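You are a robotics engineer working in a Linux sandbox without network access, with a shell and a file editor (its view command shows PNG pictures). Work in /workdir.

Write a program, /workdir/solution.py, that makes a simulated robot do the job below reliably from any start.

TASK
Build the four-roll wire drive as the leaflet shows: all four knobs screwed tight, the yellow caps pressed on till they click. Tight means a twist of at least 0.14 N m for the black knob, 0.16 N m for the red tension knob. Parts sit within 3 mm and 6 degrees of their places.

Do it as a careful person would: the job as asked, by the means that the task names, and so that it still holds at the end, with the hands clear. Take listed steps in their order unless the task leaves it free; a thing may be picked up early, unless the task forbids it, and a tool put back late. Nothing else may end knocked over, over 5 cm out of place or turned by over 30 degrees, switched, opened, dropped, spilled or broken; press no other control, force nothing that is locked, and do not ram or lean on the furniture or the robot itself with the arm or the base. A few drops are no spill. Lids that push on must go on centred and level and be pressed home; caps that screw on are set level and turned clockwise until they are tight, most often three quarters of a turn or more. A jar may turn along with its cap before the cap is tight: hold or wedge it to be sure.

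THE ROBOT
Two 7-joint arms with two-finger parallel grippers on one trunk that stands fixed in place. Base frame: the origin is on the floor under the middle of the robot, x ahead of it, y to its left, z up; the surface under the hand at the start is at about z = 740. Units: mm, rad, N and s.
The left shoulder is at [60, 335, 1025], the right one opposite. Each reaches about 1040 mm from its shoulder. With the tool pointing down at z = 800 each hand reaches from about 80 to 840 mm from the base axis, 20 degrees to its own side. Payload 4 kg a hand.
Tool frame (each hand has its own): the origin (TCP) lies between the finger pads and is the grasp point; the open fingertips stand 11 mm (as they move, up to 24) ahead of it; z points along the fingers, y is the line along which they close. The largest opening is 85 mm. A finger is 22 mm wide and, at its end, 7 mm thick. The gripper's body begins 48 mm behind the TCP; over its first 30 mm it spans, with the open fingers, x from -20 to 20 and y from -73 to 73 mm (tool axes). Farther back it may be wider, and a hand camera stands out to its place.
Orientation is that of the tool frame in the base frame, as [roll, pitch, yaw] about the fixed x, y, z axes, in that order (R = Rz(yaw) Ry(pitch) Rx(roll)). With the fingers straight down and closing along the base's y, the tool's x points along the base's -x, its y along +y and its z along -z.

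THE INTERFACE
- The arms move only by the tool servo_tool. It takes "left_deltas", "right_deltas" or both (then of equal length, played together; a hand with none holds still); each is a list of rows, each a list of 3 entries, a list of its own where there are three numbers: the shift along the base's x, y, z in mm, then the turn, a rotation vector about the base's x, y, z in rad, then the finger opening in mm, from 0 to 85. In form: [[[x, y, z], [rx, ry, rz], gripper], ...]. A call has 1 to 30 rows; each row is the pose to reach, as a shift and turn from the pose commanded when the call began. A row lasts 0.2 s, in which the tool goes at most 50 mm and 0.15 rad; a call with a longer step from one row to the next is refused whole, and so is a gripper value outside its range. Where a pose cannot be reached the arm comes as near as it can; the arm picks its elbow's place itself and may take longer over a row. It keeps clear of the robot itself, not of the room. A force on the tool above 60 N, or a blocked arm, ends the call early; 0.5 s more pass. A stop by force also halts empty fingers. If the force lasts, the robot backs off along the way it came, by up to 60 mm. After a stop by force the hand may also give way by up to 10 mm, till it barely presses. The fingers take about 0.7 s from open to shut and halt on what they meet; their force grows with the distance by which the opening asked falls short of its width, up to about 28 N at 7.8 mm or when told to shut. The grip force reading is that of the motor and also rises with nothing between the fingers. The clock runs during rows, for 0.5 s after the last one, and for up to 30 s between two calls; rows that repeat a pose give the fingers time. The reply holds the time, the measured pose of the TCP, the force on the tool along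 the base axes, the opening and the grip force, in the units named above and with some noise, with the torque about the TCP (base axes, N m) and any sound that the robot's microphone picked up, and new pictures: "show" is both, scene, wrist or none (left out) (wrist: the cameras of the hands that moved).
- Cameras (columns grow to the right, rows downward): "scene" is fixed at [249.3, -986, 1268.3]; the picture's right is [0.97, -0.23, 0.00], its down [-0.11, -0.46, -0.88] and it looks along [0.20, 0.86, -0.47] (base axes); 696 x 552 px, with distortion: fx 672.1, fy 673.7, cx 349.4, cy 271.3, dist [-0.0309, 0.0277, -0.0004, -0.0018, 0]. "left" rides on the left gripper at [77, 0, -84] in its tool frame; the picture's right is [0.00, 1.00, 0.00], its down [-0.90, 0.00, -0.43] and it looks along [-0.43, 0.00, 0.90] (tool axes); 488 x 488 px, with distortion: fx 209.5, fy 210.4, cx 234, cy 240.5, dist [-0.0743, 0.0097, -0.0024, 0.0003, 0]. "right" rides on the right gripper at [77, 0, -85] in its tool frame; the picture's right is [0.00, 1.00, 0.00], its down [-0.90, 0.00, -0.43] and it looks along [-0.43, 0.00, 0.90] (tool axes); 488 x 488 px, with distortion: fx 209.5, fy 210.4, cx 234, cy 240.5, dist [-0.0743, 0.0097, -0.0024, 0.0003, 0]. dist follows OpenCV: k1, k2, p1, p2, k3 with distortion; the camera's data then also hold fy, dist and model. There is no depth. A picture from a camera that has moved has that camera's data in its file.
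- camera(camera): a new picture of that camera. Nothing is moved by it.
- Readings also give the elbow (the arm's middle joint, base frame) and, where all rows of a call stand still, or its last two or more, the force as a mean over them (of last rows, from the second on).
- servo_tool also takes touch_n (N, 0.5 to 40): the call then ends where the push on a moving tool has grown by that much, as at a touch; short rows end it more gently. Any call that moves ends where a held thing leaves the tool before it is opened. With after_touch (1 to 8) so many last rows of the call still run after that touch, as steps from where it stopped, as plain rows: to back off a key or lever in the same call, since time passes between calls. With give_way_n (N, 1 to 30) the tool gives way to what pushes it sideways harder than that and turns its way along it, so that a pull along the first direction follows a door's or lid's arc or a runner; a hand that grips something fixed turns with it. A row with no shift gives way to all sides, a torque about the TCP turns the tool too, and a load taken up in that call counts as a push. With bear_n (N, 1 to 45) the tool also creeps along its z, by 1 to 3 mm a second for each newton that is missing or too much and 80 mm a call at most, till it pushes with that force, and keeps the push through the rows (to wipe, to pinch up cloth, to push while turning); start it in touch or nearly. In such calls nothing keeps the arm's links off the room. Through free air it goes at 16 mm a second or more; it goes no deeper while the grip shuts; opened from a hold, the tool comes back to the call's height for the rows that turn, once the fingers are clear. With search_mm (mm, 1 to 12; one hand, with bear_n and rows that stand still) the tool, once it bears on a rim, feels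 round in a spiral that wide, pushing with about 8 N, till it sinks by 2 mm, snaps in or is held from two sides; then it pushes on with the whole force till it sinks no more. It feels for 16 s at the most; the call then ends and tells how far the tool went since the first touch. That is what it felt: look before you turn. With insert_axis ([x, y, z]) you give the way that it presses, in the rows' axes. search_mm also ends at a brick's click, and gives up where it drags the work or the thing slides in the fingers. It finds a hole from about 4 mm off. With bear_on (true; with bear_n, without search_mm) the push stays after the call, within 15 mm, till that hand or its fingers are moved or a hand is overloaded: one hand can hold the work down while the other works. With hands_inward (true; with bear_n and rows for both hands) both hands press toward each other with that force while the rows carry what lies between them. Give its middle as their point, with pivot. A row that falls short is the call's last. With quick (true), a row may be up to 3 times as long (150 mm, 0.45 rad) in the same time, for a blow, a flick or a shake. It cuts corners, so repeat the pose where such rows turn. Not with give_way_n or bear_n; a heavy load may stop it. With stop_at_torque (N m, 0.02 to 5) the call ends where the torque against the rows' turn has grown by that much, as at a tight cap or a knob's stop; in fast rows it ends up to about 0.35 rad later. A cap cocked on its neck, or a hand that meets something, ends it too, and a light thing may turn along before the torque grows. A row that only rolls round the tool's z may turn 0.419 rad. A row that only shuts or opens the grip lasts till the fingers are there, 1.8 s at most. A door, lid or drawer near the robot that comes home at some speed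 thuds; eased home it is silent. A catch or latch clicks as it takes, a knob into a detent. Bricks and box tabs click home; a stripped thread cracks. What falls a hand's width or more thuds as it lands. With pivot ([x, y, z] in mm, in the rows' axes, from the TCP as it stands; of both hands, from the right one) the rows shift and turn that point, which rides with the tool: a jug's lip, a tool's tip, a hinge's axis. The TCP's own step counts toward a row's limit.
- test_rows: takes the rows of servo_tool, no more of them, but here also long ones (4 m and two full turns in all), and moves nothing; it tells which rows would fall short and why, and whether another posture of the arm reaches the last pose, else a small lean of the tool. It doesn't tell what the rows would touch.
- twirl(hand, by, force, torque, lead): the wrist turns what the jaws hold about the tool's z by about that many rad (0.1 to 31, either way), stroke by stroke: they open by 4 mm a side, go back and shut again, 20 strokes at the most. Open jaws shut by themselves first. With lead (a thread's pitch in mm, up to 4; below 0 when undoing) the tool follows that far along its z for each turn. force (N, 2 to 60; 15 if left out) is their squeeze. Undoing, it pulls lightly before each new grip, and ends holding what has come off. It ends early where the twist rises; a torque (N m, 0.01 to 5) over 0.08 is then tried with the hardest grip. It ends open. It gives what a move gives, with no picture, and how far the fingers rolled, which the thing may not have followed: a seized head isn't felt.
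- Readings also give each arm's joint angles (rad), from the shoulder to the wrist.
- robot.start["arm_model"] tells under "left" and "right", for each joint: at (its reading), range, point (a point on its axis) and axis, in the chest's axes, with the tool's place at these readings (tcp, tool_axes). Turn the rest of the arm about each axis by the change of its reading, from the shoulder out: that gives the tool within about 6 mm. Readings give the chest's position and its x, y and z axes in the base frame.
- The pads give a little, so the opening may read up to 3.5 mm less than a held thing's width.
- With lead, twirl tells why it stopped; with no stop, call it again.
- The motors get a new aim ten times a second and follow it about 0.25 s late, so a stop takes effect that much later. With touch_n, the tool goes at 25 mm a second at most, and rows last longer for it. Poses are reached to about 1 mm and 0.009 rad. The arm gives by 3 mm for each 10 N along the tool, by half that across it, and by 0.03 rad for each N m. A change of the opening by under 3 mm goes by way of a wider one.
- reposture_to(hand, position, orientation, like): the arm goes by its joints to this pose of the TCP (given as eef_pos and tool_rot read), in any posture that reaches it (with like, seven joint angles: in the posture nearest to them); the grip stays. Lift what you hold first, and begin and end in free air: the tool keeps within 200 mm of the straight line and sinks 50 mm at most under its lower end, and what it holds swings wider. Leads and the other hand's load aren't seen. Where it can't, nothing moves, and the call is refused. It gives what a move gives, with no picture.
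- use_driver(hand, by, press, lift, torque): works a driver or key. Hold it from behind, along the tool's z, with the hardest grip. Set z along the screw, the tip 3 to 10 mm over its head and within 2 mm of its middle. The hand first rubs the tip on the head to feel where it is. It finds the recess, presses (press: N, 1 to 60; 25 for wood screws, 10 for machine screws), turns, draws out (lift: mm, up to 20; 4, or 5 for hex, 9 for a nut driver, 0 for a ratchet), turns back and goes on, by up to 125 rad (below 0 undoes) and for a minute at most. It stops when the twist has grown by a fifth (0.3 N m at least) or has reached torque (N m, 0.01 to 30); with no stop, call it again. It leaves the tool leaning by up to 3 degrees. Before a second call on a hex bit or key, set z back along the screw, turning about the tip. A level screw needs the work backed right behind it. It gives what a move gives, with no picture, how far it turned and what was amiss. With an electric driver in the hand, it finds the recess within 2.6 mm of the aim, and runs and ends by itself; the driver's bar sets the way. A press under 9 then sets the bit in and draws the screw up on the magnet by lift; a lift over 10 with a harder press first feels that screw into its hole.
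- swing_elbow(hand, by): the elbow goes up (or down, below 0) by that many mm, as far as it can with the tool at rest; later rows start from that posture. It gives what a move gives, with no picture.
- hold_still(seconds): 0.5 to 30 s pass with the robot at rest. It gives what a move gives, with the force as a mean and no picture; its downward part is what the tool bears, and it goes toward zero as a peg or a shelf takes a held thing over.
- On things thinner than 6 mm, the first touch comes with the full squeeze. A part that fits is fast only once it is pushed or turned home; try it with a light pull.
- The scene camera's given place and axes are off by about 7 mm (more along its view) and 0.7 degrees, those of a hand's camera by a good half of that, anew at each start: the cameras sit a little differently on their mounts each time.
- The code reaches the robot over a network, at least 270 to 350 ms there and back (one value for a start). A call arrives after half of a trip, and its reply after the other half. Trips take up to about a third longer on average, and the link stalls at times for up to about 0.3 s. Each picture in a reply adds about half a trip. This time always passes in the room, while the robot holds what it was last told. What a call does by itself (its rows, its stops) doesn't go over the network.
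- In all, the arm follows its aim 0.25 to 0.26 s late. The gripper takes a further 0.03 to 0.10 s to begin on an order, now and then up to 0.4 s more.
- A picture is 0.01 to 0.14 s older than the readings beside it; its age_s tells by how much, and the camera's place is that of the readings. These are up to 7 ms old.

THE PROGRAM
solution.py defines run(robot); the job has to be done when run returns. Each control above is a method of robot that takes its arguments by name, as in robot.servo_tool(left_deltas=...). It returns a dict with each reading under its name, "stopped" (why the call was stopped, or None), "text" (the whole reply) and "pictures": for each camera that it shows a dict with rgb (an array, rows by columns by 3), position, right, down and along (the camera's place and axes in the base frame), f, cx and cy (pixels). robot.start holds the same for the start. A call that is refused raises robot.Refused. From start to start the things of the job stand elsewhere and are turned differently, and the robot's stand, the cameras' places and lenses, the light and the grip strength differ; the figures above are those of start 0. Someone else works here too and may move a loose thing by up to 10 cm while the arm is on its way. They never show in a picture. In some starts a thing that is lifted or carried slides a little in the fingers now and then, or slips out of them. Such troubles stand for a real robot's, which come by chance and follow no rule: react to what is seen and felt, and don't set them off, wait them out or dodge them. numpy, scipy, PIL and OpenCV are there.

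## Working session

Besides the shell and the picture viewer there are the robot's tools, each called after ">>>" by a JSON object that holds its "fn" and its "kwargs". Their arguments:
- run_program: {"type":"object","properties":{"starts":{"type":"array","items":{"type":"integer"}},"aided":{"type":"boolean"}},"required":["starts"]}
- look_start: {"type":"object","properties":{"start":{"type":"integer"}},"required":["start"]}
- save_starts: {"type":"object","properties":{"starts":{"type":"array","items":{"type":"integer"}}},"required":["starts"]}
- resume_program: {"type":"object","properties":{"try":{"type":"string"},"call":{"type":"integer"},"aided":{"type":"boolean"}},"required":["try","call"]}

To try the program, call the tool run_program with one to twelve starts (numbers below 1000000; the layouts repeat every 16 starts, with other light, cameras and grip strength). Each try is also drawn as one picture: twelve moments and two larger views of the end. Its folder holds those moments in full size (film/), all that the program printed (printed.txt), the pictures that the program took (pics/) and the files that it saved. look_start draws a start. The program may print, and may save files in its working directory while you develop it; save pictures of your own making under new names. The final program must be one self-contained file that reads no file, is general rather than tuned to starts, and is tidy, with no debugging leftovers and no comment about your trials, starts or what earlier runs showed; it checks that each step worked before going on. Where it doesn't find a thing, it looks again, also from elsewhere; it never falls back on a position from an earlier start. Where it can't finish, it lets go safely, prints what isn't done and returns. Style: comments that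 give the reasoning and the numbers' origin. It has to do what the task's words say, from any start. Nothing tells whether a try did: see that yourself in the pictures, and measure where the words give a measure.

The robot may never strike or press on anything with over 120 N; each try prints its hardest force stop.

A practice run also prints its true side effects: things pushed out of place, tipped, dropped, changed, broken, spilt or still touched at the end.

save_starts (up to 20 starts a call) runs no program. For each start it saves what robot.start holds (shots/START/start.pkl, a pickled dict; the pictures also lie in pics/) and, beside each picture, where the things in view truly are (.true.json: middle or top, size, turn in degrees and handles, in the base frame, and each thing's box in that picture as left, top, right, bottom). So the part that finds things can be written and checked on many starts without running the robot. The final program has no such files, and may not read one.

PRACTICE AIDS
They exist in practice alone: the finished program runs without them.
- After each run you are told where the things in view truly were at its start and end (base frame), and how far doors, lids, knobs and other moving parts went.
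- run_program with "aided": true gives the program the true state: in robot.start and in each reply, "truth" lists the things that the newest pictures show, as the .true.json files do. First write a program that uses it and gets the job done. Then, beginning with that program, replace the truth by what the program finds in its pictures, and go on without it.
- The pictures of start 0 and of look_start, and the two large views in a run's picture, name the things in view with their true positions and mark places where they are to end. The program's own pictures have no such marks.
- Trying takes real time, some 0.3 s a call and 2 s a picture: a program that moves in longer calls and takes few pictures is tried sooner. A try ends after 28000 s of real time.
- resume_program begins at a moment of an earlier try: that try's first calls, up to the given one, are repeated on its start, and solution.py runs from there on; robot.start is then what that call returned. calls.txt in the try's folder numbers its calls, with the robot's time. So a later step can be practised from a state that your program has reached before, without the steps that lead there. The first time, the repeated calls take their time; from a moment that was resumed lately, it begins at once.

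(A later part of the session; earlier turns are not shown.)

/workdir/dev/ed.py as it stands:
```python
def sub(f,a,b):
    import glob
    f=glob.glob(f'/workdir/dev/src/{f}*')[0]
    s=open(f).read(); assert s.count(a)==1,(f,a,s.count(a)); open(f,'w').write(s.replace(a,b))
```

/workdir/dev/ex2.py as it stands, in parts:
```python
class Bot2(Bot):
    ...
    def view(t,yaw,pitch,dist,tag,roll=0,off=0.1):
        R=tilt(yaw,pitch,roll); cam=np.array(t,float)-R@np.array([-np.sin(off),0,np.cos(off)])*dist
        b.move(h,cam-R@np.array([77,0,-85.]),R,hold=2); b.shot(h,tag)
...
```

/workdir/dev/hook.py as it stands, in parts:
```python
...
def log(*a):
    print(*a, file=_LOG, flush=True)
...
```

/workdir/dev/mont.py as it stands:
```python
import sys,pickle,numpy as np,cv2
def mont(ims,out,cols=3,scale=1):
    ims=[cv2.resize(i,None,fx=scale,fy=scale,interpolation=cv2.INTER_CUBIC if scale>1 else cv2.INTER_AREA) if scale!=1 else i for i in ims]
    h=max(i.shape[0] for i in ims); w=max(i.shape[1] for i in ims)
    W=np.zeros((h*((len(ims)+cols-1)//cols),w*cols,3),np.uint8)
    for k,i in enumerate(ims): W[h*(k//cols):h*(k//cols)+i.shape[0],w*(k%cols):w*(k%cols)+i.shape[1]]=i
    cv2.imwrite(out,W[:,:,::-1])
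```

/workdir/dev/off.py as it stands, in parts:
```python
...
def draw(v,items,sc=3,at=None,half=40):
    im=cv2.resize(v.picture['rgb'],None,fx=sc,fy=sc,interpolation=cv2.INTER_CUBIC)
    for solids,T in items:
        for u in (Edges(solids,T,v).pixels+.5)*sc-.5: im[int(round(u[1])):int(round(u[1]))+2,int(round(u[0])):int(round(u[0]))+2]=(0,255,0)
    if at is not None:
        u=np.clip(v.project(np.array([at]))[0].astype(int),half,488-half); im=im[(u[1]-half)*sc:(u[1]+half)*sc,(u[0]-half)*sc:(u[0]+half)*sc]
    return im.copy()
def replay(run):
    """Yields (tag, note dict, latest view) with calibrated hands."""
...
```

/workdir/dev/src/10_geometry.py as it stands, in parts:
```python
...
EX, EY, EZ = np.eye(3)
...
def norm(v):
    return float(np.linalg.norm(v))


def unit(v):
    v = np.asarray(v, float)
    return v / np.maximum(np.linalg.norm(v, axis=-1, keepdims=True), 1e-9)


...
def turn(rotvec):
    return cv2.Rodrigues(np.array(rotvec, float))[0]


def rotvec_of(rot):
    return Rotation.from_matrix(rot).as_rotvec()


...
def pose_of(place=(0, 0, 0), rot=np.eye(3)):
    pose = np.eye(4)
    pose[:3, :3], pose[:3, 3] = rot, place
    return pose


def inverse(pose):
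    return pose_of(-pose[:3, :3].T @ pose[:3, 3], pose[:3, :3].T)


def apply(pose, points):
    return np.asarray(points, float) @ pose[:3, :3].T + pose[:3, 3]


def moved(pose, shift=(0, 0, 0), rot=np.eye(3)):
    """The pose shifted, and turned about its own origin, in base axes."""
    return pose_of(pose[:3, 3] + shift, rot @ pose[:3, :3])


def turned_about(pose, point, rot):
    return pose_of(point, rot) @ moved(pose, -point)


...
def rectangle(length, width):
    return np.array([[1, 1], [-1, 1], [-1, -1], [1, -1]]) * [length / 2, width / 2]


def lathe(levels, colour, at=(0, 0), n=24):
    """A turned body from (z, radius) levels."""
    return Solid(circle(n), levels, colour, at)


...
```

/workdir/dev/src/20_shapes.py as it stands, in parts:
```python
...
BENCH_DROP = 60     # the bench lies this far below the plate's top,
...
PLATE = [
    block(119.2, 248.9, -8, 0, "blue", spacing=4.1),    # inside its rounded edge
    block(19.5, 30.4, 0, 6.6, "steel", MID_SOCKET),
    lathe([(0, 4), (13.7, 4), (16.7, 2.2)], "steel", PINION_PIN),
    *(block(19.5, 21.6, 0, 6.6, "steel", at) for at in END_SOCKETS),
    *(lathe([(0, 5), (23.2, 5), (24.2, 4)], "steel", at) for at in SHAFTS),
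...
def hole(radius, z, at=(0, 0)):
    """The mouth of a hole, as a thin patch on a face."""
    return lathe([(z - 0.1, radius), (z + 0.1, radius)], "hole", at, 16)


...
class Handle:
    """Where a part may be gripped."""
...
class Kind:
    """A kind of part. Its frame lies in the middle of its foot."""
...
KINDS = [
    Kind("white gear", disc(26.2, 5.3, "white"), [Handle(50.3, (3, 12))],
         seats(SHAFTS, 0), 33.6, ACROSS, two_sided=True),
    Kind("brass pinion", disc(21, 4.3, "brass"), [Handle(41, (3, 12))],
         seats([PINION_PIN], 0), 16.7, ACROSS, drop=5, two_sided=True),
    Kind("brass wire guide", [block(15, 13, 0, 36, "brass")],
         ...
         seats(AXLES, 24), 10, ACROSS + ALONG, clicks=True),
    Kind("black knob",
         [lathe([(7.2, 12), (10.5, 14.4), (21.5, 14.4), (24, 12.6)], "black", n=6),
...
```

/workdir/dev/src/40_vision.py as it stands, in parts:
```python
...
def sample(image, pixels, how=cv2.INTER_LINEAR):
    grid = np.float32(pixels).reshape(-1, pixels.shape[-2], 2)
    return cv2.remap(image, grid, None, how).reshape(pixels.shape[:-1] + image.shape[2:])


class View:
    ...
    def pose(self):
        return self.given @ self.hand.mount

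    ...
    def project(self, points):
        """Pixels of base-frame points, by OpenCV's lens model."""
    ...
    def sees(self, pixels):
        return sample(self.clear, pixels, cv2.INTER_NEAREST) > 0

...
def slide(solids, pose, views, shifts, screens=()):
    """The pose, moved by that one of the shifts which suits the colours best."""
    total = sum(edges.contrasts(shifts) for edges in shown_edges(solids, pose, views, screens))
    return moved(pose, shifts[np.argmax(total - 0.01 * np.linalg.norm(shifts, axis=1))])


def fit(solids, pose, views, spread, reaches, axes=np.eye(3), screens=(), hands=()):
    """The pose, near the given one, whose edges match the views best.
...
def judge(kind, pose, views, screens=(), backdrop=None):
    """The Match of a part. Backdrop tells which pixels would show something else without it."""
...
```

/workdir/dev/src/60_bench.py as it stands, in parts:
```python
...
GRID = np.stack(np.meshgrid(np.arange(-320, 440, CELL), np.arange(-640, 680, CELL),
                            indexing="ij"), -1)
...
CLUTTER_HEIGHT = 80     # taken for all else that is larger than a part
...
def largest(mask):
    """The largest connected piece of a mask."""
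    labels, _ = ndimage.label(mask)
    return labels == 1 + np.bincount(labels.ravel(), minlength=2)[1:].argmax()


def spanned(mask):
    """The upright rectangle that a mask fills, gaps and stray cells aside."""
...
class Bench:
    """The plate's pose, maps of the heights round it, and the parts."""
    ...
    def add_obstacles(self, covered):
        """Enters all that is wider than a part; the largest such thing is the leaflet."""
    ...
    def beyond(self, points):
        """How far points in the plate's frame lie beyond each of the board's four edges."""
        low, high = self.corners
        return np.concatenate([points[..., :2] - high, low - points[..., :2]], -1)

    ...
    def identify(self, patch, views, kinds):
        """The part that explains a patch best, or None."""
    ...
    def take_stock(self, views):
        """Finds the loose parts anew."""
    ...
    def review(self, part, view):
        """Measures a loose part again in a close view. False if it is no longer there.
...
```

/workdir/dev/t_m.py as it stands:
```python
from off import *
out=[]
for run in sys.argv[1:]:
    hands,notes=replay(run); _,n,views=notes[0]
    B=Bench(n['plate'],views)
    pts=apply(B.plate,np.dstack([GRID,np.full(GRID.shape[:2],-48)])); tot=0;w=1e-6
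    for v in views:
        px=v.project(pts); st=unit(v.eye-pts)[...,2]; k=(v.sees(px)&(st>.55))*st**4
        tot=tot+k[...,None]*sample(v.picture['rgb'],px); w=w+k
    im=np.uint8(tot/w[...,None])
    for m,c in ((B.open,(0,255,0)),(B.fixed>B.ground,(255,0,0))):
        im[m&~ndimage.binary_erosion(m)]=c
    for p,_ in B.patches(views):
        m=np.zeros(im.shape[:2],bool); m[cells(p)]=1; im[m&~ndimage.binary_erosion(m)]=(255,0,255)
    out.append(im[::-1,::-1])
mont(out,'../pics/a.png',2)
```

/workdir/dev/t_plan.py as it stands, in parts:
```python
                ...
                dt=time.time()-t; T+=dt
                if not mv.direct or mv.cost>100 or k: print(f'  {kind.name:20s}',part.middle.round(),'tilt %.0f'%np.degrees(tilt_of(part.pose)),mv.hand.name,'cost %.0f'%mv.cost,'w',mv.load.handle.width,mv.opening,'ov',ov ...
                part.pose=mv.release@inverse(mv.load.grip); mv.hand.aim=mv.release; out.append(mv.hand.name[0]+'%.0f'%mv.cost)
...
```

View /workdir/pics/a.png

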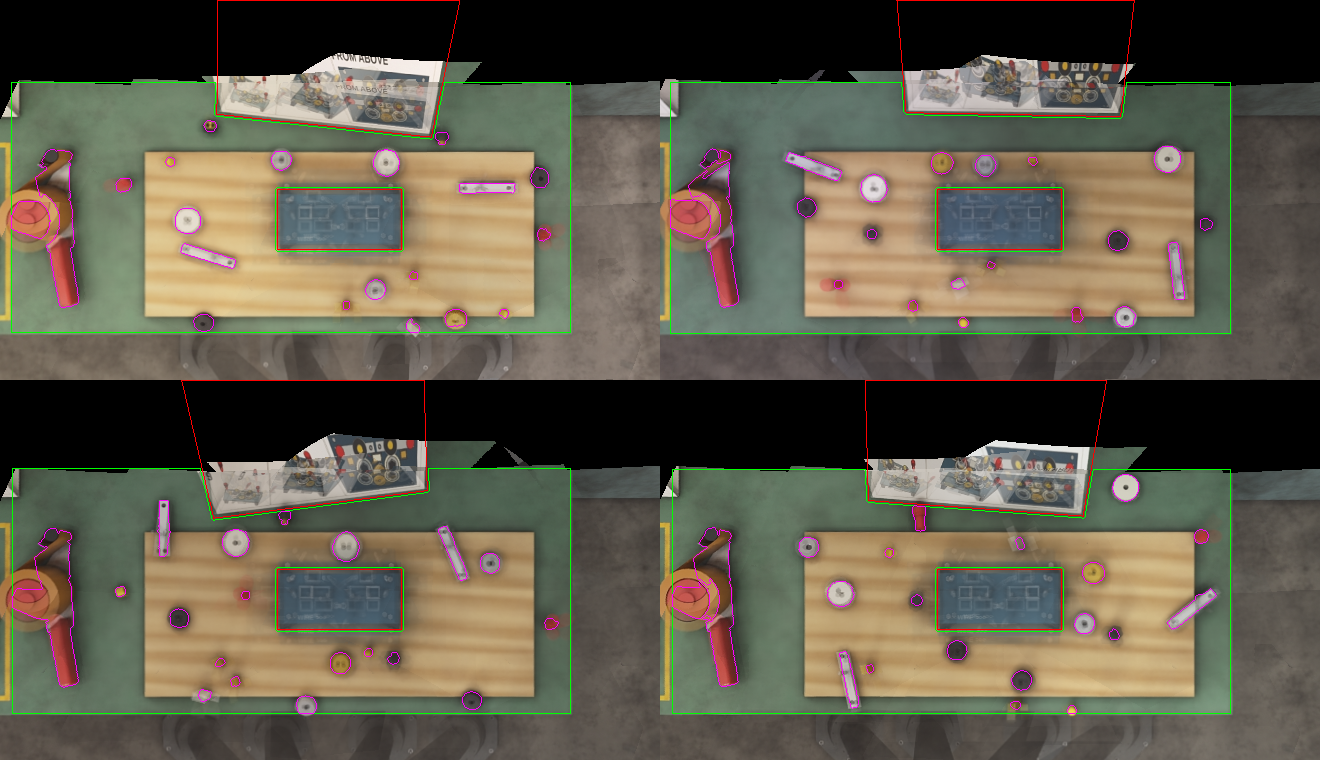

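```bash
cd /workdir/dev; python3 - <<'E'
from ed import sub
sub('40','''    "bench": {"wood": 1,''','''    "green": {"green": 1, "dim green": 1, "rim": 1},
    "bench": {"wood": 1,''')
sub('60','''        bare = looks["bench"] > 0.5
''','')
sub('60','''        top = ndimage.binary_erosion(spanned(bare), iterations=2)
        self.add_obstacles(top & seen & ~bare & ~self.board)
''','''        top = np.maximum.accumulate(spanned(looks["bench"] > 0.5))  # its far edge is out of sight
        top = ndimage.binary_erosion(top, iterations=2)
        self.add_obstacles(top & seen & (looks["green"] < 0.5) & (self.beyond(GRID).max(2) > 6))
''')
sub('60','''        """Enters all that is wider than a part; the largest such thing is the leaflet."""''','''        """Enters all that is wider than a part: the leaflet behind the plate, and clutter."""''')
sub('60','''        leaflet = largest(whole)
        if not leaflet.any():
            return
        clutter = ndimage.binary_propagation(whole & ~leaflet, mask=ndimage.binary_opening(covered))
        self.fixed[clutter] = CLUTTER_HEIGHT - BENCH_DROP
''','''        leaflet = ndimage.binary_propagation(largest(wide & (np.abs(GRID[..., 1]) < 150)), mask=whole)
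        clutter = ndimage.binary_propagation(whole & ~leaflet, mask=ndimage.binary_opening(covered))
        self.fixed[ndimage.binary_dilation(clutter, iterations=3)] = CLUTTER_HEIGHT - BENCH_DROP
        if not leaflet.any():
            return
''')
sub('60','''        apart = len(columns) // 4
        slope = np.median((x[apart:] - x[:-apart]) / (y[apart:] - y[:-apart]))''','''        step = len(columns) // 4
        slope = np.median((x[step:] - x[:-step]) / (y[step:] - y[:-step]))''')
E
python3 t_m.py 008_start{4,9,13,15}
```

```text
(no output)
```

View /workdir/pics/a.png

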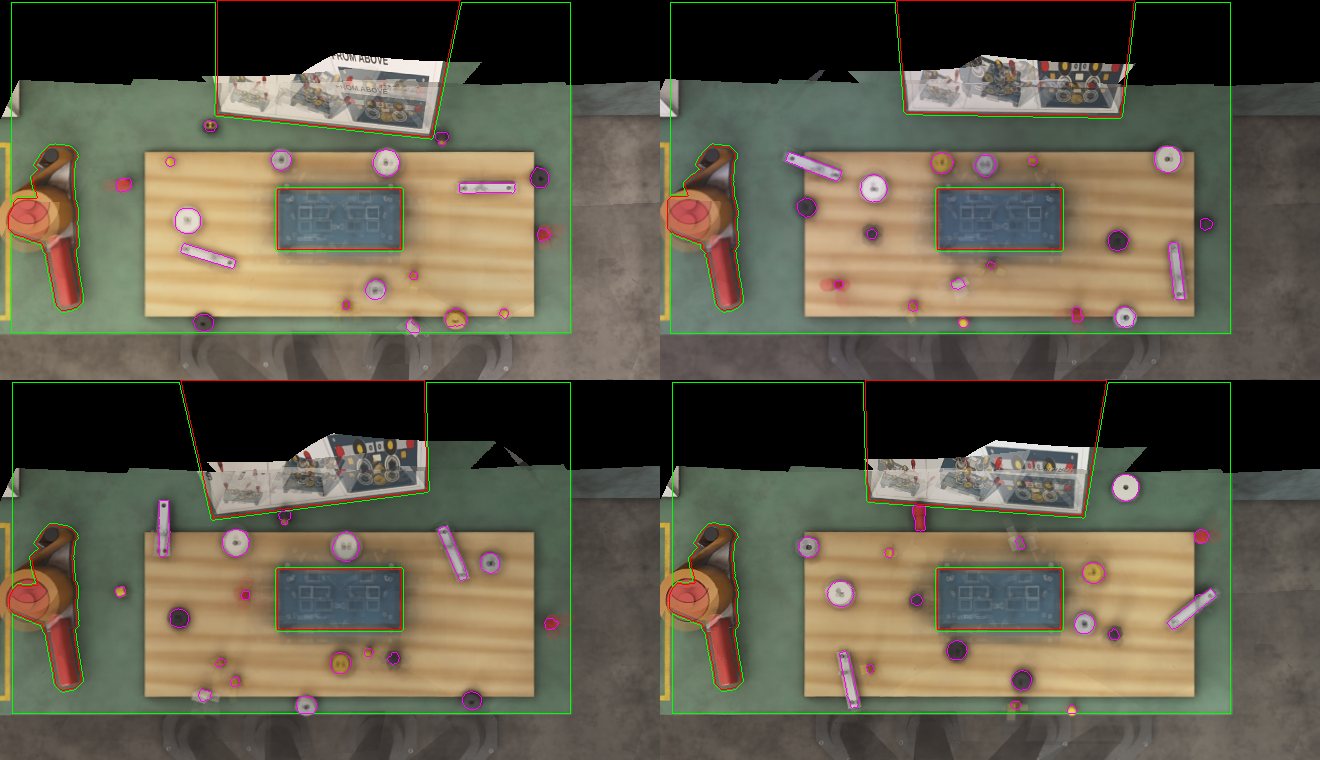

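```bash
cd /workdir/dev; cat > t_rev.py <<'E'
from off import *
for run in sys.argv[1:]:
    hands,notes=replay(run); _,n,views=notes[0]
    B=Bench(n['plate'],views); B.take_stock(views); E=[]; S=[]
    for v in notes[-1][2][len(views):]:
        for part in list(B.loose):
            d=v.tool[:3,3]-part.middle
            if norm(d[:2])<35 and 40<d[2]<90 and v.gap<80:
                ok=B.review(part,v); B.loose.remove(part)
                T=[t for t in v.truth or [] if 'centre' in t]
                e=min((np.array(t['centre'])-part.middle for t in T),key=norm,default=np.ones(3)*99)
                if ok: S.append((B.best.colour,B.best.edges))
                if ok and norm(e)<20: E.append(e)
                if not ok or 1.7<norm(e)<20: print(run,v.call,part.kind.name,ok,e,B.best.colour,B.best.edges)
    print(run,len(S),np.mean(E,0),np.std(E,0),np.min(S,0))
E
cat > t_pl.py <<'E'
from off import *
crops=[]
for run in sys.argv[1:]:
    hands,notes=replay(run); plate=notes[0][1]['plate']; screens=[(s,plate) for s in PLATE[1:]]; print(run)
    for tag,n,views in notes:
        if tag!='placed': continue
        kind=KINDS[n['kind']]; v=views[-1]; out=''
        pose0=moved(n['pose'],EZ*(kind.twist>0)*5.5)
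        for dz in (0,-4,-9):
            p=fit(kind.solids,moved(pose0,EZ*dz),[v],(.1,.1,5,0,0,0.3*(kind.name=='black knob')),(5,3,2,2),screens=screens)
            m=judge(kind,p,[v],screens); out+=f' | {(p-pose0)[2,3]:5.1f} {m.colour:.2f} {m.edges:.2f}'
        print(f'  {kind.name:20s}',out)
        crops.append(draw(v,[(kind.solids,pose0)],2,apply(pose0,kind.middle),50))
        screens+=[(s,pose0) for s in kind.solids if s.colour!='hole']
mont(crops[:36],'../pics/a.png',6)
E
(python3 t_rev.py 008_start{4,9,13,15} > o1.txt 2>&1 & python3 t_pl.py 008_start{4,15} > o2.txt 2>&1; wait); cat o1.txt o2.txt
```

```text
008_start4 13 white gear False [-37.47 -77.73   0.05] 0.5311365136722143 0.6128934783922244
008_start4 17 [0.28 0.37 0.02] [0.26 0.34 0.21] [0.75 0.6 ]
008_start9 17 [0.31 0.28 0.33] [0.39 0.21 0.  ] [0.76 0.56]
008_start13 17 [ 0.55 -0.41 -0.28] [0.3  0.34 0.21] [0.81 0.57]
008_start15 19 brass pinion False [-43.13 -62.52   0.21] 0.524183260260626 0.6055105360894889
008_start15 17 [-0.27  0.26  0.16] [0.36 0.23 0.17] [0.82 0.56]
008_start4
  white gear            |   0.0 0.93 0.68 |  -0.0 0.93 0.68 |  -0.1 0.93 0.67
  white gear            |  -0.8 0.93 0.55 |  -0.9 0.93 0.55 |  -0.9 0.93 0.55
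  brass pinion          |  -0.6 0.84 0.71 |  -0.7 0.84 0.71 |  -0.7 0.84 0.72
  brass wire guide      |  -0.4 0.77 0.68 |  -0.4 0.77 0.68 |  -0.6 0.76 0.67
  brass wire guide      |  -1.1 0.74 0.43 |  -1.1 0.74 0.43 |  -1.2 0.74 0.42
  white wire guide      |  -0.6 0.96 0.78 |  -0.7 0.96 0.77 |  -9.2 0.93 0.66
  pressure arm          |   0.0 0.99 0.71 |  -0.0 0.99 0.71 |  -0.1 0.99 0.71
  pressure arm          |   0.4 0.98 0.80 |   0.4 0.98 0.80 |   0.3 0.98 0.80
  grooved drive roll    |   0.6 0.96 0.40 |   0.5 0.96 0.40 |   0.4 0.97 0.41
  grooved drive roll    |   0.5 0.98 0.45 |   0.5 0.98 0.46 |   0.4 0.98 0.45
  black pressure roll   |  -0.7 0.93 0.59 |  -0.8 0.93 0.59 |  -0.8 0.94 0.58
  black pressure roll   |   1.6 0.95 0.67 |   1.5 0.95 0.67 |   1.5 0.95 0.67
  yellow axle cap       |   4.7 0.00 0.19 |   4.3 0.00 0.21 |  -8.2 0.00 0.14
  yellow axle cap       |  -2.1 0.92 0.62 |  -2.3 0.92 0.62 |  -2.4 0.92 0.61
  black knob            |  -0.1 0.95 0.55 |  -0.2 0.95 0.56 |  -0.4 0.95 0.55
  black knob            |   0.6 0.90 0.70 |   0.6 0.90 0.69 |   0.4 0.90 0.69
  red tension knob      |  -1.5 0.92 0.81 |  -1.6 0.92 0.81 |  -1.6 0.92 0.80
  red tension knob      |   0.0 0.97 0.81 |   0.0 0.97 0.81 |  -0.0 0.97 0.82
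008_start15
  white gear            |  -0.2 0.93 0.50 |  -0.3 0.93 0.49 |  -0.4 0.93 0.49
  white gear            |  -0.0 0.94 0.54 |  -0.2 0.94 0.54 |  -0.2 0.94 0.54
  brass pinion          |   0.6 0.82 0.63 |   0.6 0.82 0.62 |   0.5 0.82 0.62
  brass wire guide      |  -1.3 0.77 0.66 |  -1.3 0.77 0.65 |  -1.5 0.78 0.65
  brass wire guide      |  -0.3 0.72 0.59 |  -0.3 0.72 0.62 |  -7.5 0.70 0.41
  white wire guide      |   0.0 0.97 0.68 |  -0.1 0.97 0.69 |  -0.3 0.97 0.69
  pressure arm          |  -0.3 0.97 0.67 |  -0.3 0.97 0.68 |  -0.6 0.97 0.69
  pressure arm          |   0.8 0.98 0.70 |   0.7 0.98 0.70 |   0.6 0.98 0.70
  grooved drive roll    |  -0.0 0.96 0.51 |  -0.1 0.97 0.50 |  -0.3 0.97 0.50
  grooved drive roll    |  -0.6 0.97 0.51 |  -0.7 0.97 0.51 |  -0.7 0.97 0.51
  black pressure roll   |  -1.2 0.92 0.47 |  -1.3 0.92 0.48 |  -1.5 0.92 0.48
  black pressure roll   |  -0.4 0.94 0.58 |  -0.5 0.95 0.59 |  -0.8 0.95 0.58
  yellow axle cap       |  -1.0 0.88 0.71 |  -1.0 0.88 0.71 |  -1.1 0.88 0.71
  yellow axle cap       |   0.6 0.89 0.83 |   0.5 0.89 0.83 | -14.3 0.65 0.59
  black knob            |   0.2 0.91 0.71 |   0.0 0.91 0.71 |  -0.2 0.92 0.71
  black knob            |  -0.6 0.93 0.71 |  -0.7 0.93 0.71 |  -0.8 0.93 0.71
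  red tension knob      |  -1.9 0.95 0.86 |  -1.9 0.96 0.86 |  -2.0 0.96 0.86
  red tension knob      |  -0.9 0.96 0.70 |  -0.9 0.96 0.69 |  -1.0 0.96 0.68
```

View /workdir/pics/a.png

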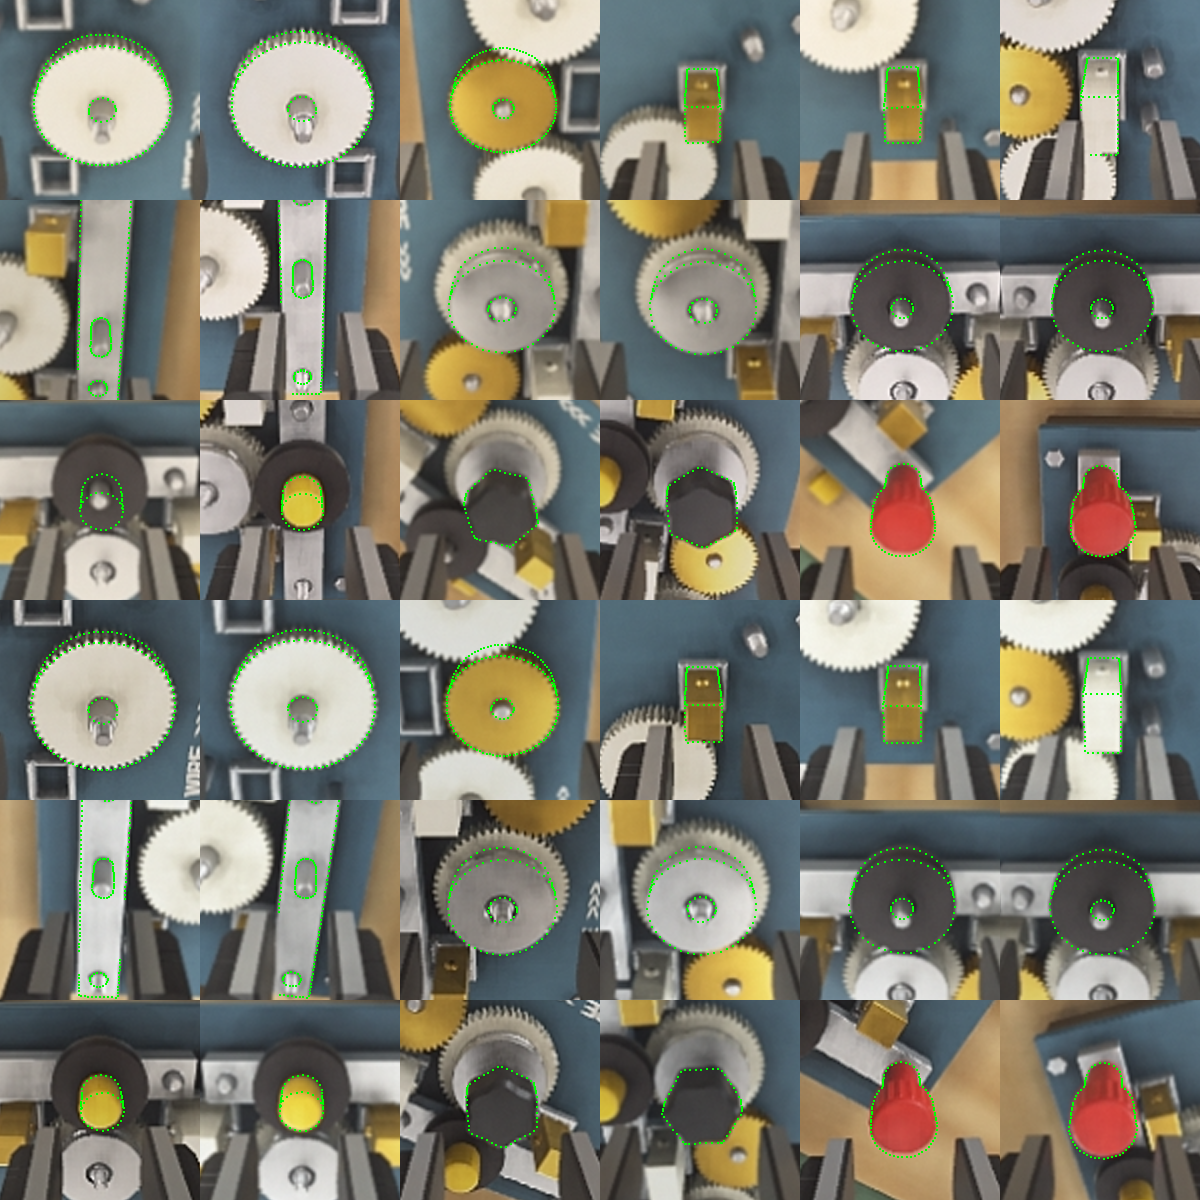

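```bash
cd /workdir/dev; cat > t_h.py <<'E'
from off import *
crops=[]; res={}
def held(kind,handle,view,expected):
    axes=view.tool[:3,:3]; spin=0.01 if handle.headings else 0.3
    tight=judge(kind,fit(kind.solids,expected,[view],(2,0.2,0.3,0.005,0.03,spin),(5,3,2,2),axes),[view])
    steps=np.arange(-12,13,1.5)
    p=slide(kind.solids,expected,[view],np.outer(steps,axes[:,2]))
    loose=judge(kind,fit(kind.solids,p,[view],(2,0.2,5,0.005,0.2,spin),(7,5,3,2,2),axes),[view])
    return tight,loose
for run in sys.argv[1:]:
    hands,notes=replay(run)
    for tag,n,views in notes:
        if tag!='held': continue
        kind=KINDS[n['kind']]; v=views[-1]; exp=v.tool@inverse(n['grip']); A=v.tool[:3,:3]
        if len(res.get((kind.name,0),[]))>11: continue
        for case,(dz,rot) in enumerate(((0,0),(4,0),(2,.15))):
            e=turned_about(moved(exp,EZ*dz),v.tool[:3,3]+A[:,2]*18,turn(A[:,1]*rot))
            row=[]
            for m in held(kind,kind.handles[n['handle']],v,e):
                d=A.T@(apply(m.pose,kind.middle)-apply(exp,kind.middle)); r=A.T@rotvec_of(m.pose[:3,:3]@exp[:3,:3].T)
                row+=[d[0],d[2],r[1],m.colour,m.edges]
            res.setdefault((kind.name,case),[]).append(row)
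for k,r in res.items(): print(f'{k[0][:12]:12s}',k[1],np.mean(r,0),'sd',np.std(r,0)[[0,2,5,6,7]],'min',np.min(r,0)[[3,4]])
E
python3 t_h.py 008_start{4,9,15,13}
```

```text
white gear   0 [ 0.4  -0.05 -0.    0.94  0.57  0.88 -0.65  0.01  0.94  0.6 ] sd [0.61 0.01 0.42 1.37 0.01] min [0.93 0.5 ]
white gear   1 [ 2.6  -3.7   0.04  0.92  0.45  0.87 -0.6   0.01  0.94  0.6 ] sd [0.26 0.02 0.32 1.27 0.01] min [0.91 0.3 ]
white gear   2 [ 1.78 -1.95  0.07  0.94  0.5   0.79 -0.55  0.01  0.94  0.58] sd [0.54 0.01 0.37 1.39 0.01] min [0.93 0.43]
brass pinion 0 [-0.16  0.02  0.02  0.91  0.6  -0.16  0.03  0.03  0.91  0.62] sd [0.2  0.01 0.53 0.67 0.01] min [0.91 0.55]
brass pinion 1 [ 2.53 -3.71  0.05  0.88  0.47 -0.13 -0.05  0.03  0.92  0.6 ] sd [0.07 0.01 0.3  0.4  0.01] min [0.87 0.44]
brass pinion 2 [ 1.23 -1.84  0.08  0.91  0.56 -0.02 -0.21  0.03  0.91  0.61] sd [0.21 0.   0.37 0.45 0.01] min [0.9  0.53]
brass wire g 0 [-0.64  0.02 -0.01  0.81  0.76 -0.59  0.09 -0.02  0.82  0.8 ] sd [0.42 0.01 0.62 0.81 0.02] min [0.7  0.71]
brass wire g 1 [ 1.71 -3.95 -0.03  0.79  0.66 -0.37 -0.27 -0.02  0.81  0.78] sd [0.4  0.   0.5  0.67 0.02] min [0.68 0.6 ]
brass wire g 2 [ 1.21 -2.02  0.14  0.72  0.53  0.83 -8.48  0.25  0.66  0.6 ] sd [2.49 0.01 0.52 1.86 0.08] min [0.6  0.47]
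white wire g 0 [-0.59  0.01 -0.01  0.85  0.75 -0.69  0.17 -0.01  0.85  0.75] sd [0.12 0.   0.15 0.16 0.  ] min [0.83 0.69]
white wire g 1 [ 1.48 -3.96 -0.02  0.86  0.68 -0.59 -0.01 -0.01  0.85  0.75] sd [0.14 0.   0.14 0.09 0.  ] min [0.83 0.56]
white wire g 2 [ 0.57 -2.06  0.16  0.82  0.55  1.66 -6.42  0.05  0.85  0.64] sd [1.87 0.02 0.17 1.   0.05] min [0.79 0.46]
pressure arm 0 [ 0.09 -0.14  0.    0.95  0.8   0.22 -0.75 -0.    0.95  0.81] sd [0.39 0.01 0.35 0.28 0.02] min [0.93 0.74]
pressure arm 1 [ 1.01 -3.83 -0.04  0.94  0.69  0.24 -0.82 -0.    0.95  0.81] sd [0.39 0.04 0.35 0.33 0.02] min [0.92 0.56]
pressure arm 2 [ 0.87 -1.95  0.07  0.93  0.55  0.21 -0.58  0.    0.95  0.81] sd [0.44 0.02 0.37 0.36 0.01] min [0.9  0.49]
grooved driv 0 [-0.1   0.11  0.03  0.94  0.61 -0.85  1.3   0.01  0.94  0.65] sd [0.76 0.01 0.37 0.96 0.03] min [0.92 0.53]
grooved driv 1 [ 2.53 -3.85  0.03  0.92  0.42 -0.86  1.49 -0.01  0.94  0.64] sd [0.56 0.03 0.37 0.94 0.03] min [0.89 0.35]
grooved driv 2 [ 1.43 -1.95  0.1   0.94  0.48 -0.64  0.93  0.02  0.94  0.64] sd [0.74 0.01 0.53 0.57 0.01] min [0.93 0.38]
black pressu 0 [-0.15  0.09  0.01  0.89  0.63 -0.78  1.01 -0.    0.9   0.66] sd [0.27 0.01 0.12 0.38 0.01] min [0.71 0.59]
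black pressu 1 [ 2.56 -3.77  0.03  0.87  0.38 -0.83  1.1  -0.01  0.9   0.66] sd [0.26 0.01 0.18 0.43 0.01] min [0.7  0.29]
black pressu 2 [ 1.05 -1.96  0.1   0.9   0.48 -0.76  1.   -0.    0.9   0.66] sd [0.37 0.02 0.17 0.31 0.01] min [0.72 0.46]
yellow axle  0 [-0.47  0.01 -0.    0.59  0.48 -0.95  0.65  0.03  0.6   0.59] sd [0.48 0.01 0.69 1.8  0.09] min [0.45 0.39]
yellow axle  1 [ 1.29 -3.92 -0.    0.56  0.46 -1.05  0.99 -0.    0.6   0.59] sd [1.46 0.   0.54 1.31 0.07] min [0.43 0.34]
yellow axle  2 [ 0.58 -1.84  0.15  0.58  0.41 -0.85  0.42  0.06  0.59  0.58] sd [0.88 0.01 0.73 1.85 0.09] min [0.44 0.23]
black knob   0 [ 0.64 -0.04  0.    0.88  0.71  0.75  0.15  0.01  0.89  0.78] sd [0.53 0.01 0.86 2.95 0.08] min [0.78 0.59]
black knob   1 [ 2.5  -3.24  0.    0.84  0.63  1.42 -1.1   0.    0.88  0.78] sd [1.42 0.01 0.65 0.78 0.04] min [0.5  0.23]
black knob   2 [ 2.09 -1.47  0.13  0.87  0.65  1.09 -0.13  0.06  0.89  0.76] sd [0.5  0.02 0.79 2.75 0.09] min [0.77 0.47]
red tension  0 [ 0.14  0.02 -0.01  0.96  0.87 -0.21  0.54 -0.01  0.97  0.89] sd [0.31 0.01 0.34 0.5  0.01] min [0.91 0.78]
red tension  1 [ 2.65 -3.61 -0.03  0.95  0.69  0.1   0.11 -0.01  0.96  0.86] sd [0.59 0.02 0.7  1.16 0.01] min [0.9  0.61]
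red tension  2 [ 2.86 -1.54  0.13  0.9   0.61 -0.32  0.67 -0.    0.96  0.88] sd [1.43 0.01 0.25 0.49 0.01] min [0.87 0.49]
```

```bash
cd /workdir/dev; cat > t_h2.py <<'E'
from off import *
crops=[]
for run in sys.argv[1:]:
    hands,notes=replay(run); c={}
    for tag,n,views in notes:
        if tag!='held' or n['kind'] not in (7,8): continue
        c[n['kind']]=c.get(n['kind'],0)+1
        if c[n['kind']]>4: continue
        kind=KINDS[n['kind']]; v=views[-1]; exp=v.tool@inverse(n['grip']); A=v.tool[:3,:3]; row=[]
        for sp,re in (((2,0.2,0.3,0.005,0.03,.3),(5,3,2,2)),((2,0.2,3,0.005,0.1,.3),(7,5,3,2,2))):
            m=judge(kind,fit(kind.solids,exp,[v],sp,re,A),[v])
            d=A.T@(apply(m.pose,kind.middle)-apply(exp,kind.middle)); r=A.T@rotvec_of(m.pose[:3,:3]@exp[:3,:3].T)
            row+=[*d,r[1],m.colour,m.edges]
        print(run[4:],n['kind'],np.array(row))
        crops.append(draw(v,[(kind.solids,m.pose)],3,apply(exp,kind.middle),36))
mont(crops[:24],'../pics/a.png',6)
E
python3 t_h2.py 008_start{4,9,15,13}
```

```text
start4 7 [-1.12  0.01 -0.03  0.    0.83  0.39  0.06  0.   -2.68  0.07  0.8   0.62]
start4 7 [-0.27  0.03  0.02 -0.    0.69  0.56 -0.63  0.05  0.78 -0.03  0.7   0.63]
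start4 8 [ 0.67  0.05 -0.16  0.02  0.78  0.68  1.65  0.07 -1.31  0.03  0.77  0.71]
start4 8 [ 1.79 -0.85 -0.   -0.    0.81  0.71  1.49 -0.77  0.35 -0.01  0.82  0.65]
start4 8 [ 1.18  0.02 -0.01 -0.01  0.95  0.79  0.95  0.02  0.07 -0.05  0.95  0.85]
start4 8 [ 0.3   0.02  0.13  0.02  0.82  0.73 -0.06  0.01  0.64  0.04  0.83  0.75]
start9 7 [-0.16  0.01  0.01  0.    0.68  0.52 -0.8  -0.    1.22  0.04  0.68  0.54]
start9 8 [ 1.13  0.03 -0.02 -0.    0.93  0.75  0.91  0.03  0.08 -0.05  0.93  0.79]
start9 8 [ 0.6  -0.03 -0.07 -0.    0.92  0.69  1.4  -0.04 -1.25  0.01  0.91  0.77]
start15 7 [ 0.1   0.01  0.03 -0.    0.63  0.56 -0.71  0.02  1.34  0.02  0.63  0.67]
start15 7 [ 0.48  0.01  0.03 -0.01  0.51  0.44 -0.21  0.02  1.28 -0.02  0.53  0.55]
start15 7 [-0.27  0.01  0.02 -0.01  0.66  0.52 -0.99 -0.    1.36 -0.02  0.67  0.62]
start15 8 [ 0.11  0.01 -0.07 -0.    0.95  0.59  1.37  0.01 -1.81 -0.01  0.94  0.84]
start15 8 [-0.21  0.04 -0.09 -0.01  0.95  0.65  0.51  0.05 -1.21 -0.06  0.94  0.81]
start13 7 [-0.55  0.01  0.02  0.01  0.64  0.39 -0.75 -0.01  0.44  0.05  0.66  0.45]
start13 7 [-1.26  0.01  0.01  0.    0.57  0.52 -1.28  0.02  0.06  0.09  0.59  0.62]
start13 7 [-0.64 -0.01  0.01  0.    0.52  0.46 -0.93 -0.02  0.42  0.04  0.52  0.48]
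start13 7 [-0.81  0.    0.01 -0.    0.48  0.47 -1.22  0.01  1.14 -0.08  0.49  0.56]
start13 8 [ 0.3   0.04  0.03  0.    0.84  0.83 -0.01  0.04  0.45  0.01  0.84  0.83]
start13 8 [ 1.03 -0.24 -0.04 -0.    0.85  0.81  1.36 -0.22 -0.57 -0.    0.84  0.85]
start13 8 [ 0.5  -0.01 -0.07 -0.01  0.94  0.73  0.87 -0.01 -0.73 -0.05  0.93  0.8 ]
start13 8 [ 0.39  0.01 -0.05 -0.01  0.95  0.76  0.76  0.04 -0.78 -0.05  0.95  0.83]
```

View /workdir/pics/a.png

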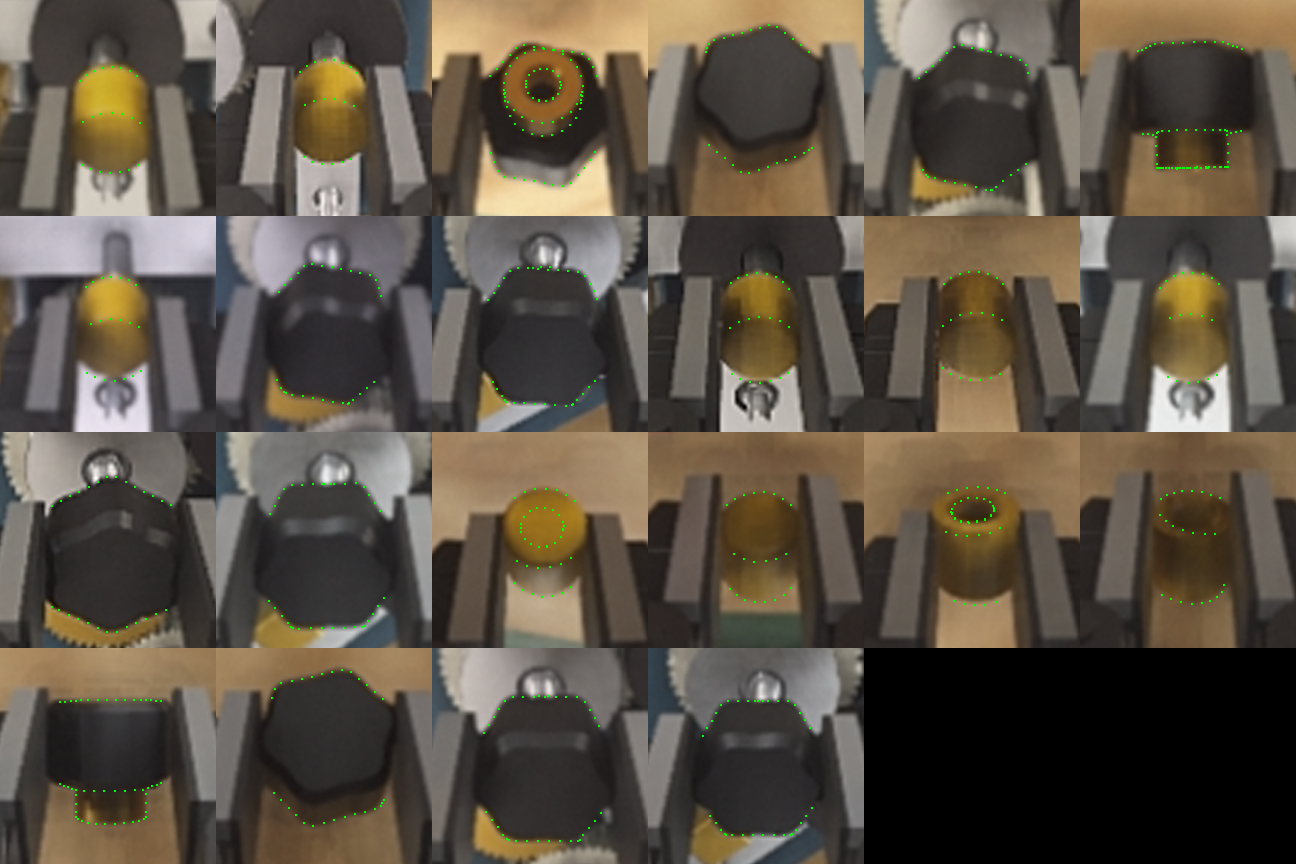

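```bash
cd /workdir/dev; cat > t_cap.py <<'E'
from off import *
hands,notes=replay('008_start13'); _,n,views=notes[0]
B=Bench(n['plate'],views); V={v.call:v for v in notes[-1][2] if v.hand.name=='left'}; kind=KINDS[7]; crops=[]
for c in [94,97,98]+[c for c in V if c>102 and V[c].gap>20][:21]:
    v=V[c]; T=[t for t in v.truth if 'cap' in t['name']]; t=min(T,key=lambda t:norm(t['centre']-v.tool[:3,3]))
    patch=apply(B.to_plate,t['centre'])[:2]+8*rectangle(2,2)@turn(EZ*c)[:2,:2]
    p=B.identify(patch,[v],[kind]); b=B.best
    tw=judge(kind,b.pose@pose_of(2*kind.middle,turn(EY*np.pi)),[v],B.screens,B.backdrop)
    other=next(r for r in B.rivals if abs(r.pose[:3,2]@b.pose[:3,2])<.8) if any(abs(r.pose[:3,2]@b.pose[:3,2])<.8 for r in B.rivals) else None
    print(c,b.pose[:3,2],'%.0f %.2f %.2f twin %.0f'%(b.merit,b.colour,b.edges,tw.merit),other and (round(other.merit),other.pose[:3,2]))
    crops.append(draw(v,[(kind.solids,b.pose)],4,apply(b.pose,kind.middle),20))
mont(crops,'../pics/a.png',8)
E
python3 t_cap.py
```

```text
94 [ 0.33 -0.94  0.  ] 287 0.91 0.63 twin 269 (236, array([-0.,  0.,  1.]))
97 [-0.3   0.95 -0.  ] 281 0.92 0.64 twin 266 (245, array([0.95, 0.3 , 0.  ]))
98 [ 0.31 -0.95  0.  ] 168 0.82 0.70 twin 161 (139, array([-0.,  0.,  1.]))
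103 [-0.89 -0.45  0.  ] 155 0.88 0.53 twin 135 (130, array([-0.,  0.,  1.]))
104 [-0.9  -0.43 -0.  ] 213 0.91 0.61 twin 192 (212, array([-0.,  0.,  1.]))
109 [-0.  0.  1.] 197 0.90 0.59 twin 174 (187, array([-1.  ,  0.02, -0.  ]))
110 [-1.    0.03 -0.  ] 257 0.92 0.68 twin 251 (165, array([ 0.14,  0.99, -0.  ]))
111 [ 1.   -0.02  0.  ] 248 0.84 0.71 twin 245 (221, array([-0.,  0.,  1.]))
116 [ 0.38 -0.93  0.  ] 260 0.82 0.82 twin 254 (220, array([-0.,  0.,  1.]))
117 [ 0.38 -0.92  0.  ] 245 0.81 0.78 twin 239 (223, array([-0.,  0.,  1.]))
122 [-0.02  1.   -0.  ] 253 0.83 0.80 twin 244 (230, array([-0.,  0.,  1.]))
123 [-0.01  1.   -0.  ] 255 0.83 0.80 twin 240 (236, array([-0.,  0.,  1.]))
128 [-0.02  1.   -0.  ] 245 0.83 0.76 twin 229 (224, array([-0.,  0.,  1.]))
129 [-0.02  1.   -0.  ] 246 0.84 0.74 twin 241 (223, array([-0.,  0.,  1.]))
134 [ 0.1  1.  -0. ] 235 0.84 0.69 twin 225 (230, array([-0.,  0.,  1.]))
135 [ 0.08  1.   -0.  ] 261 0.87 0.75 twin 251 (235, array([-0.,  0.,  1.]))
141 [-0.04  1.   -0.  ] 249 0.83 0.77 twin 238 (216, array([-0.,  0.,  1.]))
142 [-0.05  1.   -0.  ] 250 0.84 0.76 twin 239 (232, array([-0.,  0.,  1.]))
147 [-0.01  1.   -0.  ] 250 0.84 0.76 twin 240 (220, array([-0.,  0.,  1.]))
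148 [-0.01  1.   -0.  ] 255 0.84 0.79 twin 247 (233, array([-0.,  0.,  1.]))
153 [-0.  1. -0.] 246 0.85 0.74 twin 234 (216, array([-0.,  0.,  1.]))
154 [-0.  1. -0.] 244 0.83 0.74 twin 239 (213, array([-0.,  0.,  1.]))
159 [-0.01  1.   -0.  ] 249 0.83 0.78 twin 235 (217, array([-0.,  0.,  1.]))
160 [ 0.02 -1.    0.  ] 268 0.85 0.66 twin 261 (233, array([-0.,  0.,  1.]))
```

View /workdir/pics/a.png

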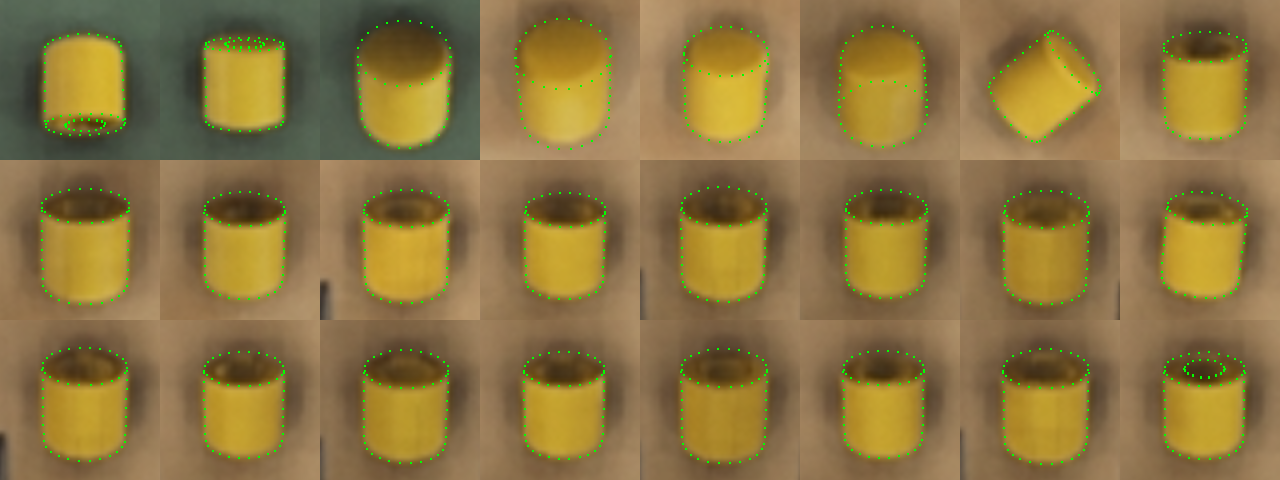

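```bash
cd /workdir/dev; python3 - <<'E'
from ed import sub
sub('20','''    Kind("yellow axle cap", [lathe([(0, 8), (16, 8)], "yellow"), hole(4, 0)], [Handle(16, (6, 16))],''','''    Kind("yellow axle cap", [lathe([(0, 7.9), (15.6, 7.6)], "yellow")], [Handle(16, (6, 16))],''')
sub('40','''def judge(kind, pose''','''def bore_sign(pose, view):
    """Above 0 if a view shows the dark bore in the foot of a cap, below 0 if it is missing."""
    sight = unit(apply(inverse(pose), view.eye))
    pixels = view.project(apply(pose, np.outer((-6, -1, 1, 6), unit(np.cross(sight, EZ)))))
    if sight[2] > -0.3 or not view.sees(pixels).all():
        return 0
    light = np.log(sample(view.picture["rgb"], pixels).sum(1) + 10.0)
    return -sight[2] * (min(light @ (0.5, -0.5, -0.5, 0.5), 0.4) - 0.13)


def judge(kind, pose''')
sub('40','''4 * np.sum(hits[-1] - 0.3)
''','''4 * np.sum(hits[-1] - 0.3)
        if kind.clicks:
            merit += 500 * bore_sign(pose, view)
''')
E
sed -i "s/print(c,b.pose\[:3,2\],/print(c,'%.2f %.2f'%(bore_sign(b.pose,v),bore_sign(tw.pose,v)),b.pose[:3,2],/" t_cap.py; python3 t_cap.py
```

```text
94 0.00 0.00 [-0.3   0.95 -0.  ] 289 0.92 0.82 twin 284 (221, array([0.95, 0.32, 0.  ]))
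97 0.00 0.00 [ 0.3  -0.95  0.  ] 264 0.93 0.74 twin 260 (229, array([0.95, 0.3 , 0.  ]))
98 0.00 -0.07 [-0.  0.  1.] 154 0.86 0.63 twin 110 (130, array([-0.31,  0.95, -0.  ]))
103 0.00 -0.07 [-0.9  -0.42  0.16] 187 0.92 0.74 twin 169 (159, array([-0.,  0.,  1.]))
104 0.00 -0.07 [-0.9  -0.44 -0.  ] 242 0.93 0.76 twin 205 (229, array([-0.,  0.,  1.]))
109 0.00 -0.18 [-0.  0.  1.] 218 0.93 0.72 twin 113 (182, array([ 1.  , -0.02,  0.  ]))
110 0.00 0.00 [-1.    0.04 -0.  ] 272 0.94 0.76 twin 264 (175, array([0.04, 0.96, 0.27]))
111 0.00 0.09 [ 1.   -0.01 -0.  ] 267 0.88 0.80 twin 316 (197, array([-0.,  0.,  1.]))
116 -0.05 0.00 [-0.39  0.92 -0.  ] 240 0.83 0.85 twin 269 (188, array([ 0.9 ,  0.43, -0.  ]))
117 0.02 0.00 [-0.38  0.93 -0.  ] 265 0.84 0.82 twin 261 (198, array([-0.,  0.,  1.]))
122 0.00 0.00 [-0.01  1.   -0.  ] 271 0.85 0.88 twin 266 (198, array([-0.,  0.,  1.]))
123 0.00 0.04 [-0.01  1.   -0.  ] 265 0.85 0.85 twin 290 (205, array([-0.,  0.,  1.]))
128 0.00 0.02 [-0.02  1.   -0.  ] 260 0.87 0.83 twin 265 (199, array([-0.,  0.,  1.]))
129 0.00 0.06 [-0.02  1.   -0.  ] 260 0.87 0.81 twin 288 (193, array([1.  , 0.01, 0.  ]))
134 0.00 0.03 [ 0.1   0.99 -0.  ] 254 0.87 0.78 twin 253 (212, array([-0.,  0.,  1.]))
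135 0.00 0.04 [ 0.08  1.   -0.  ] 273 0.89 0.80 twin 292 (224, array([ 1.  , -0.08,  0.  ]))
141 0.00 -0.05 [-0.05  1.   -0.  ] 268 0.86 0.85 twin 240 (193, array([-0.,  0.,  1.]))
142 0.00 0.04 [-0.04  1.   -0.  ] 264 0.87 0.82 twin 286 (199, array([-0.02,  0.01,  1.  ]))
147 0.00 -0.09 [-0.  1. -0.] 261 0.86 0.83 twin 219 (195, array([-0.,  0.,  1.]))
148 0.00 0.04 [-0.01  1.   -0.  ] 264 0.87 0.82 twin 288 (201, array([-0.,  0.,  1.]))
153 0.00 0.04 [-0.  1. -0.] 252 0.87 0.78 twin 274 (190, array([-0.,  0.,  1.]))
154 0.00 0.06 [-0.  1. -0.] 257 0.87 0.79 twin 278 (192, array([ 1.  , -0.03, -0.04]))
159 0.00 0.00 [-0.  1. -0.] 252 0.86 0.80 twin 248 (194, array([-0.,  0.,  1.]))
160 0.00 0.04 [-0.01  1.   -0.  ] 265 0.87 0.83 twin 290 (203, array([-0.,  0.,  1.]))
```

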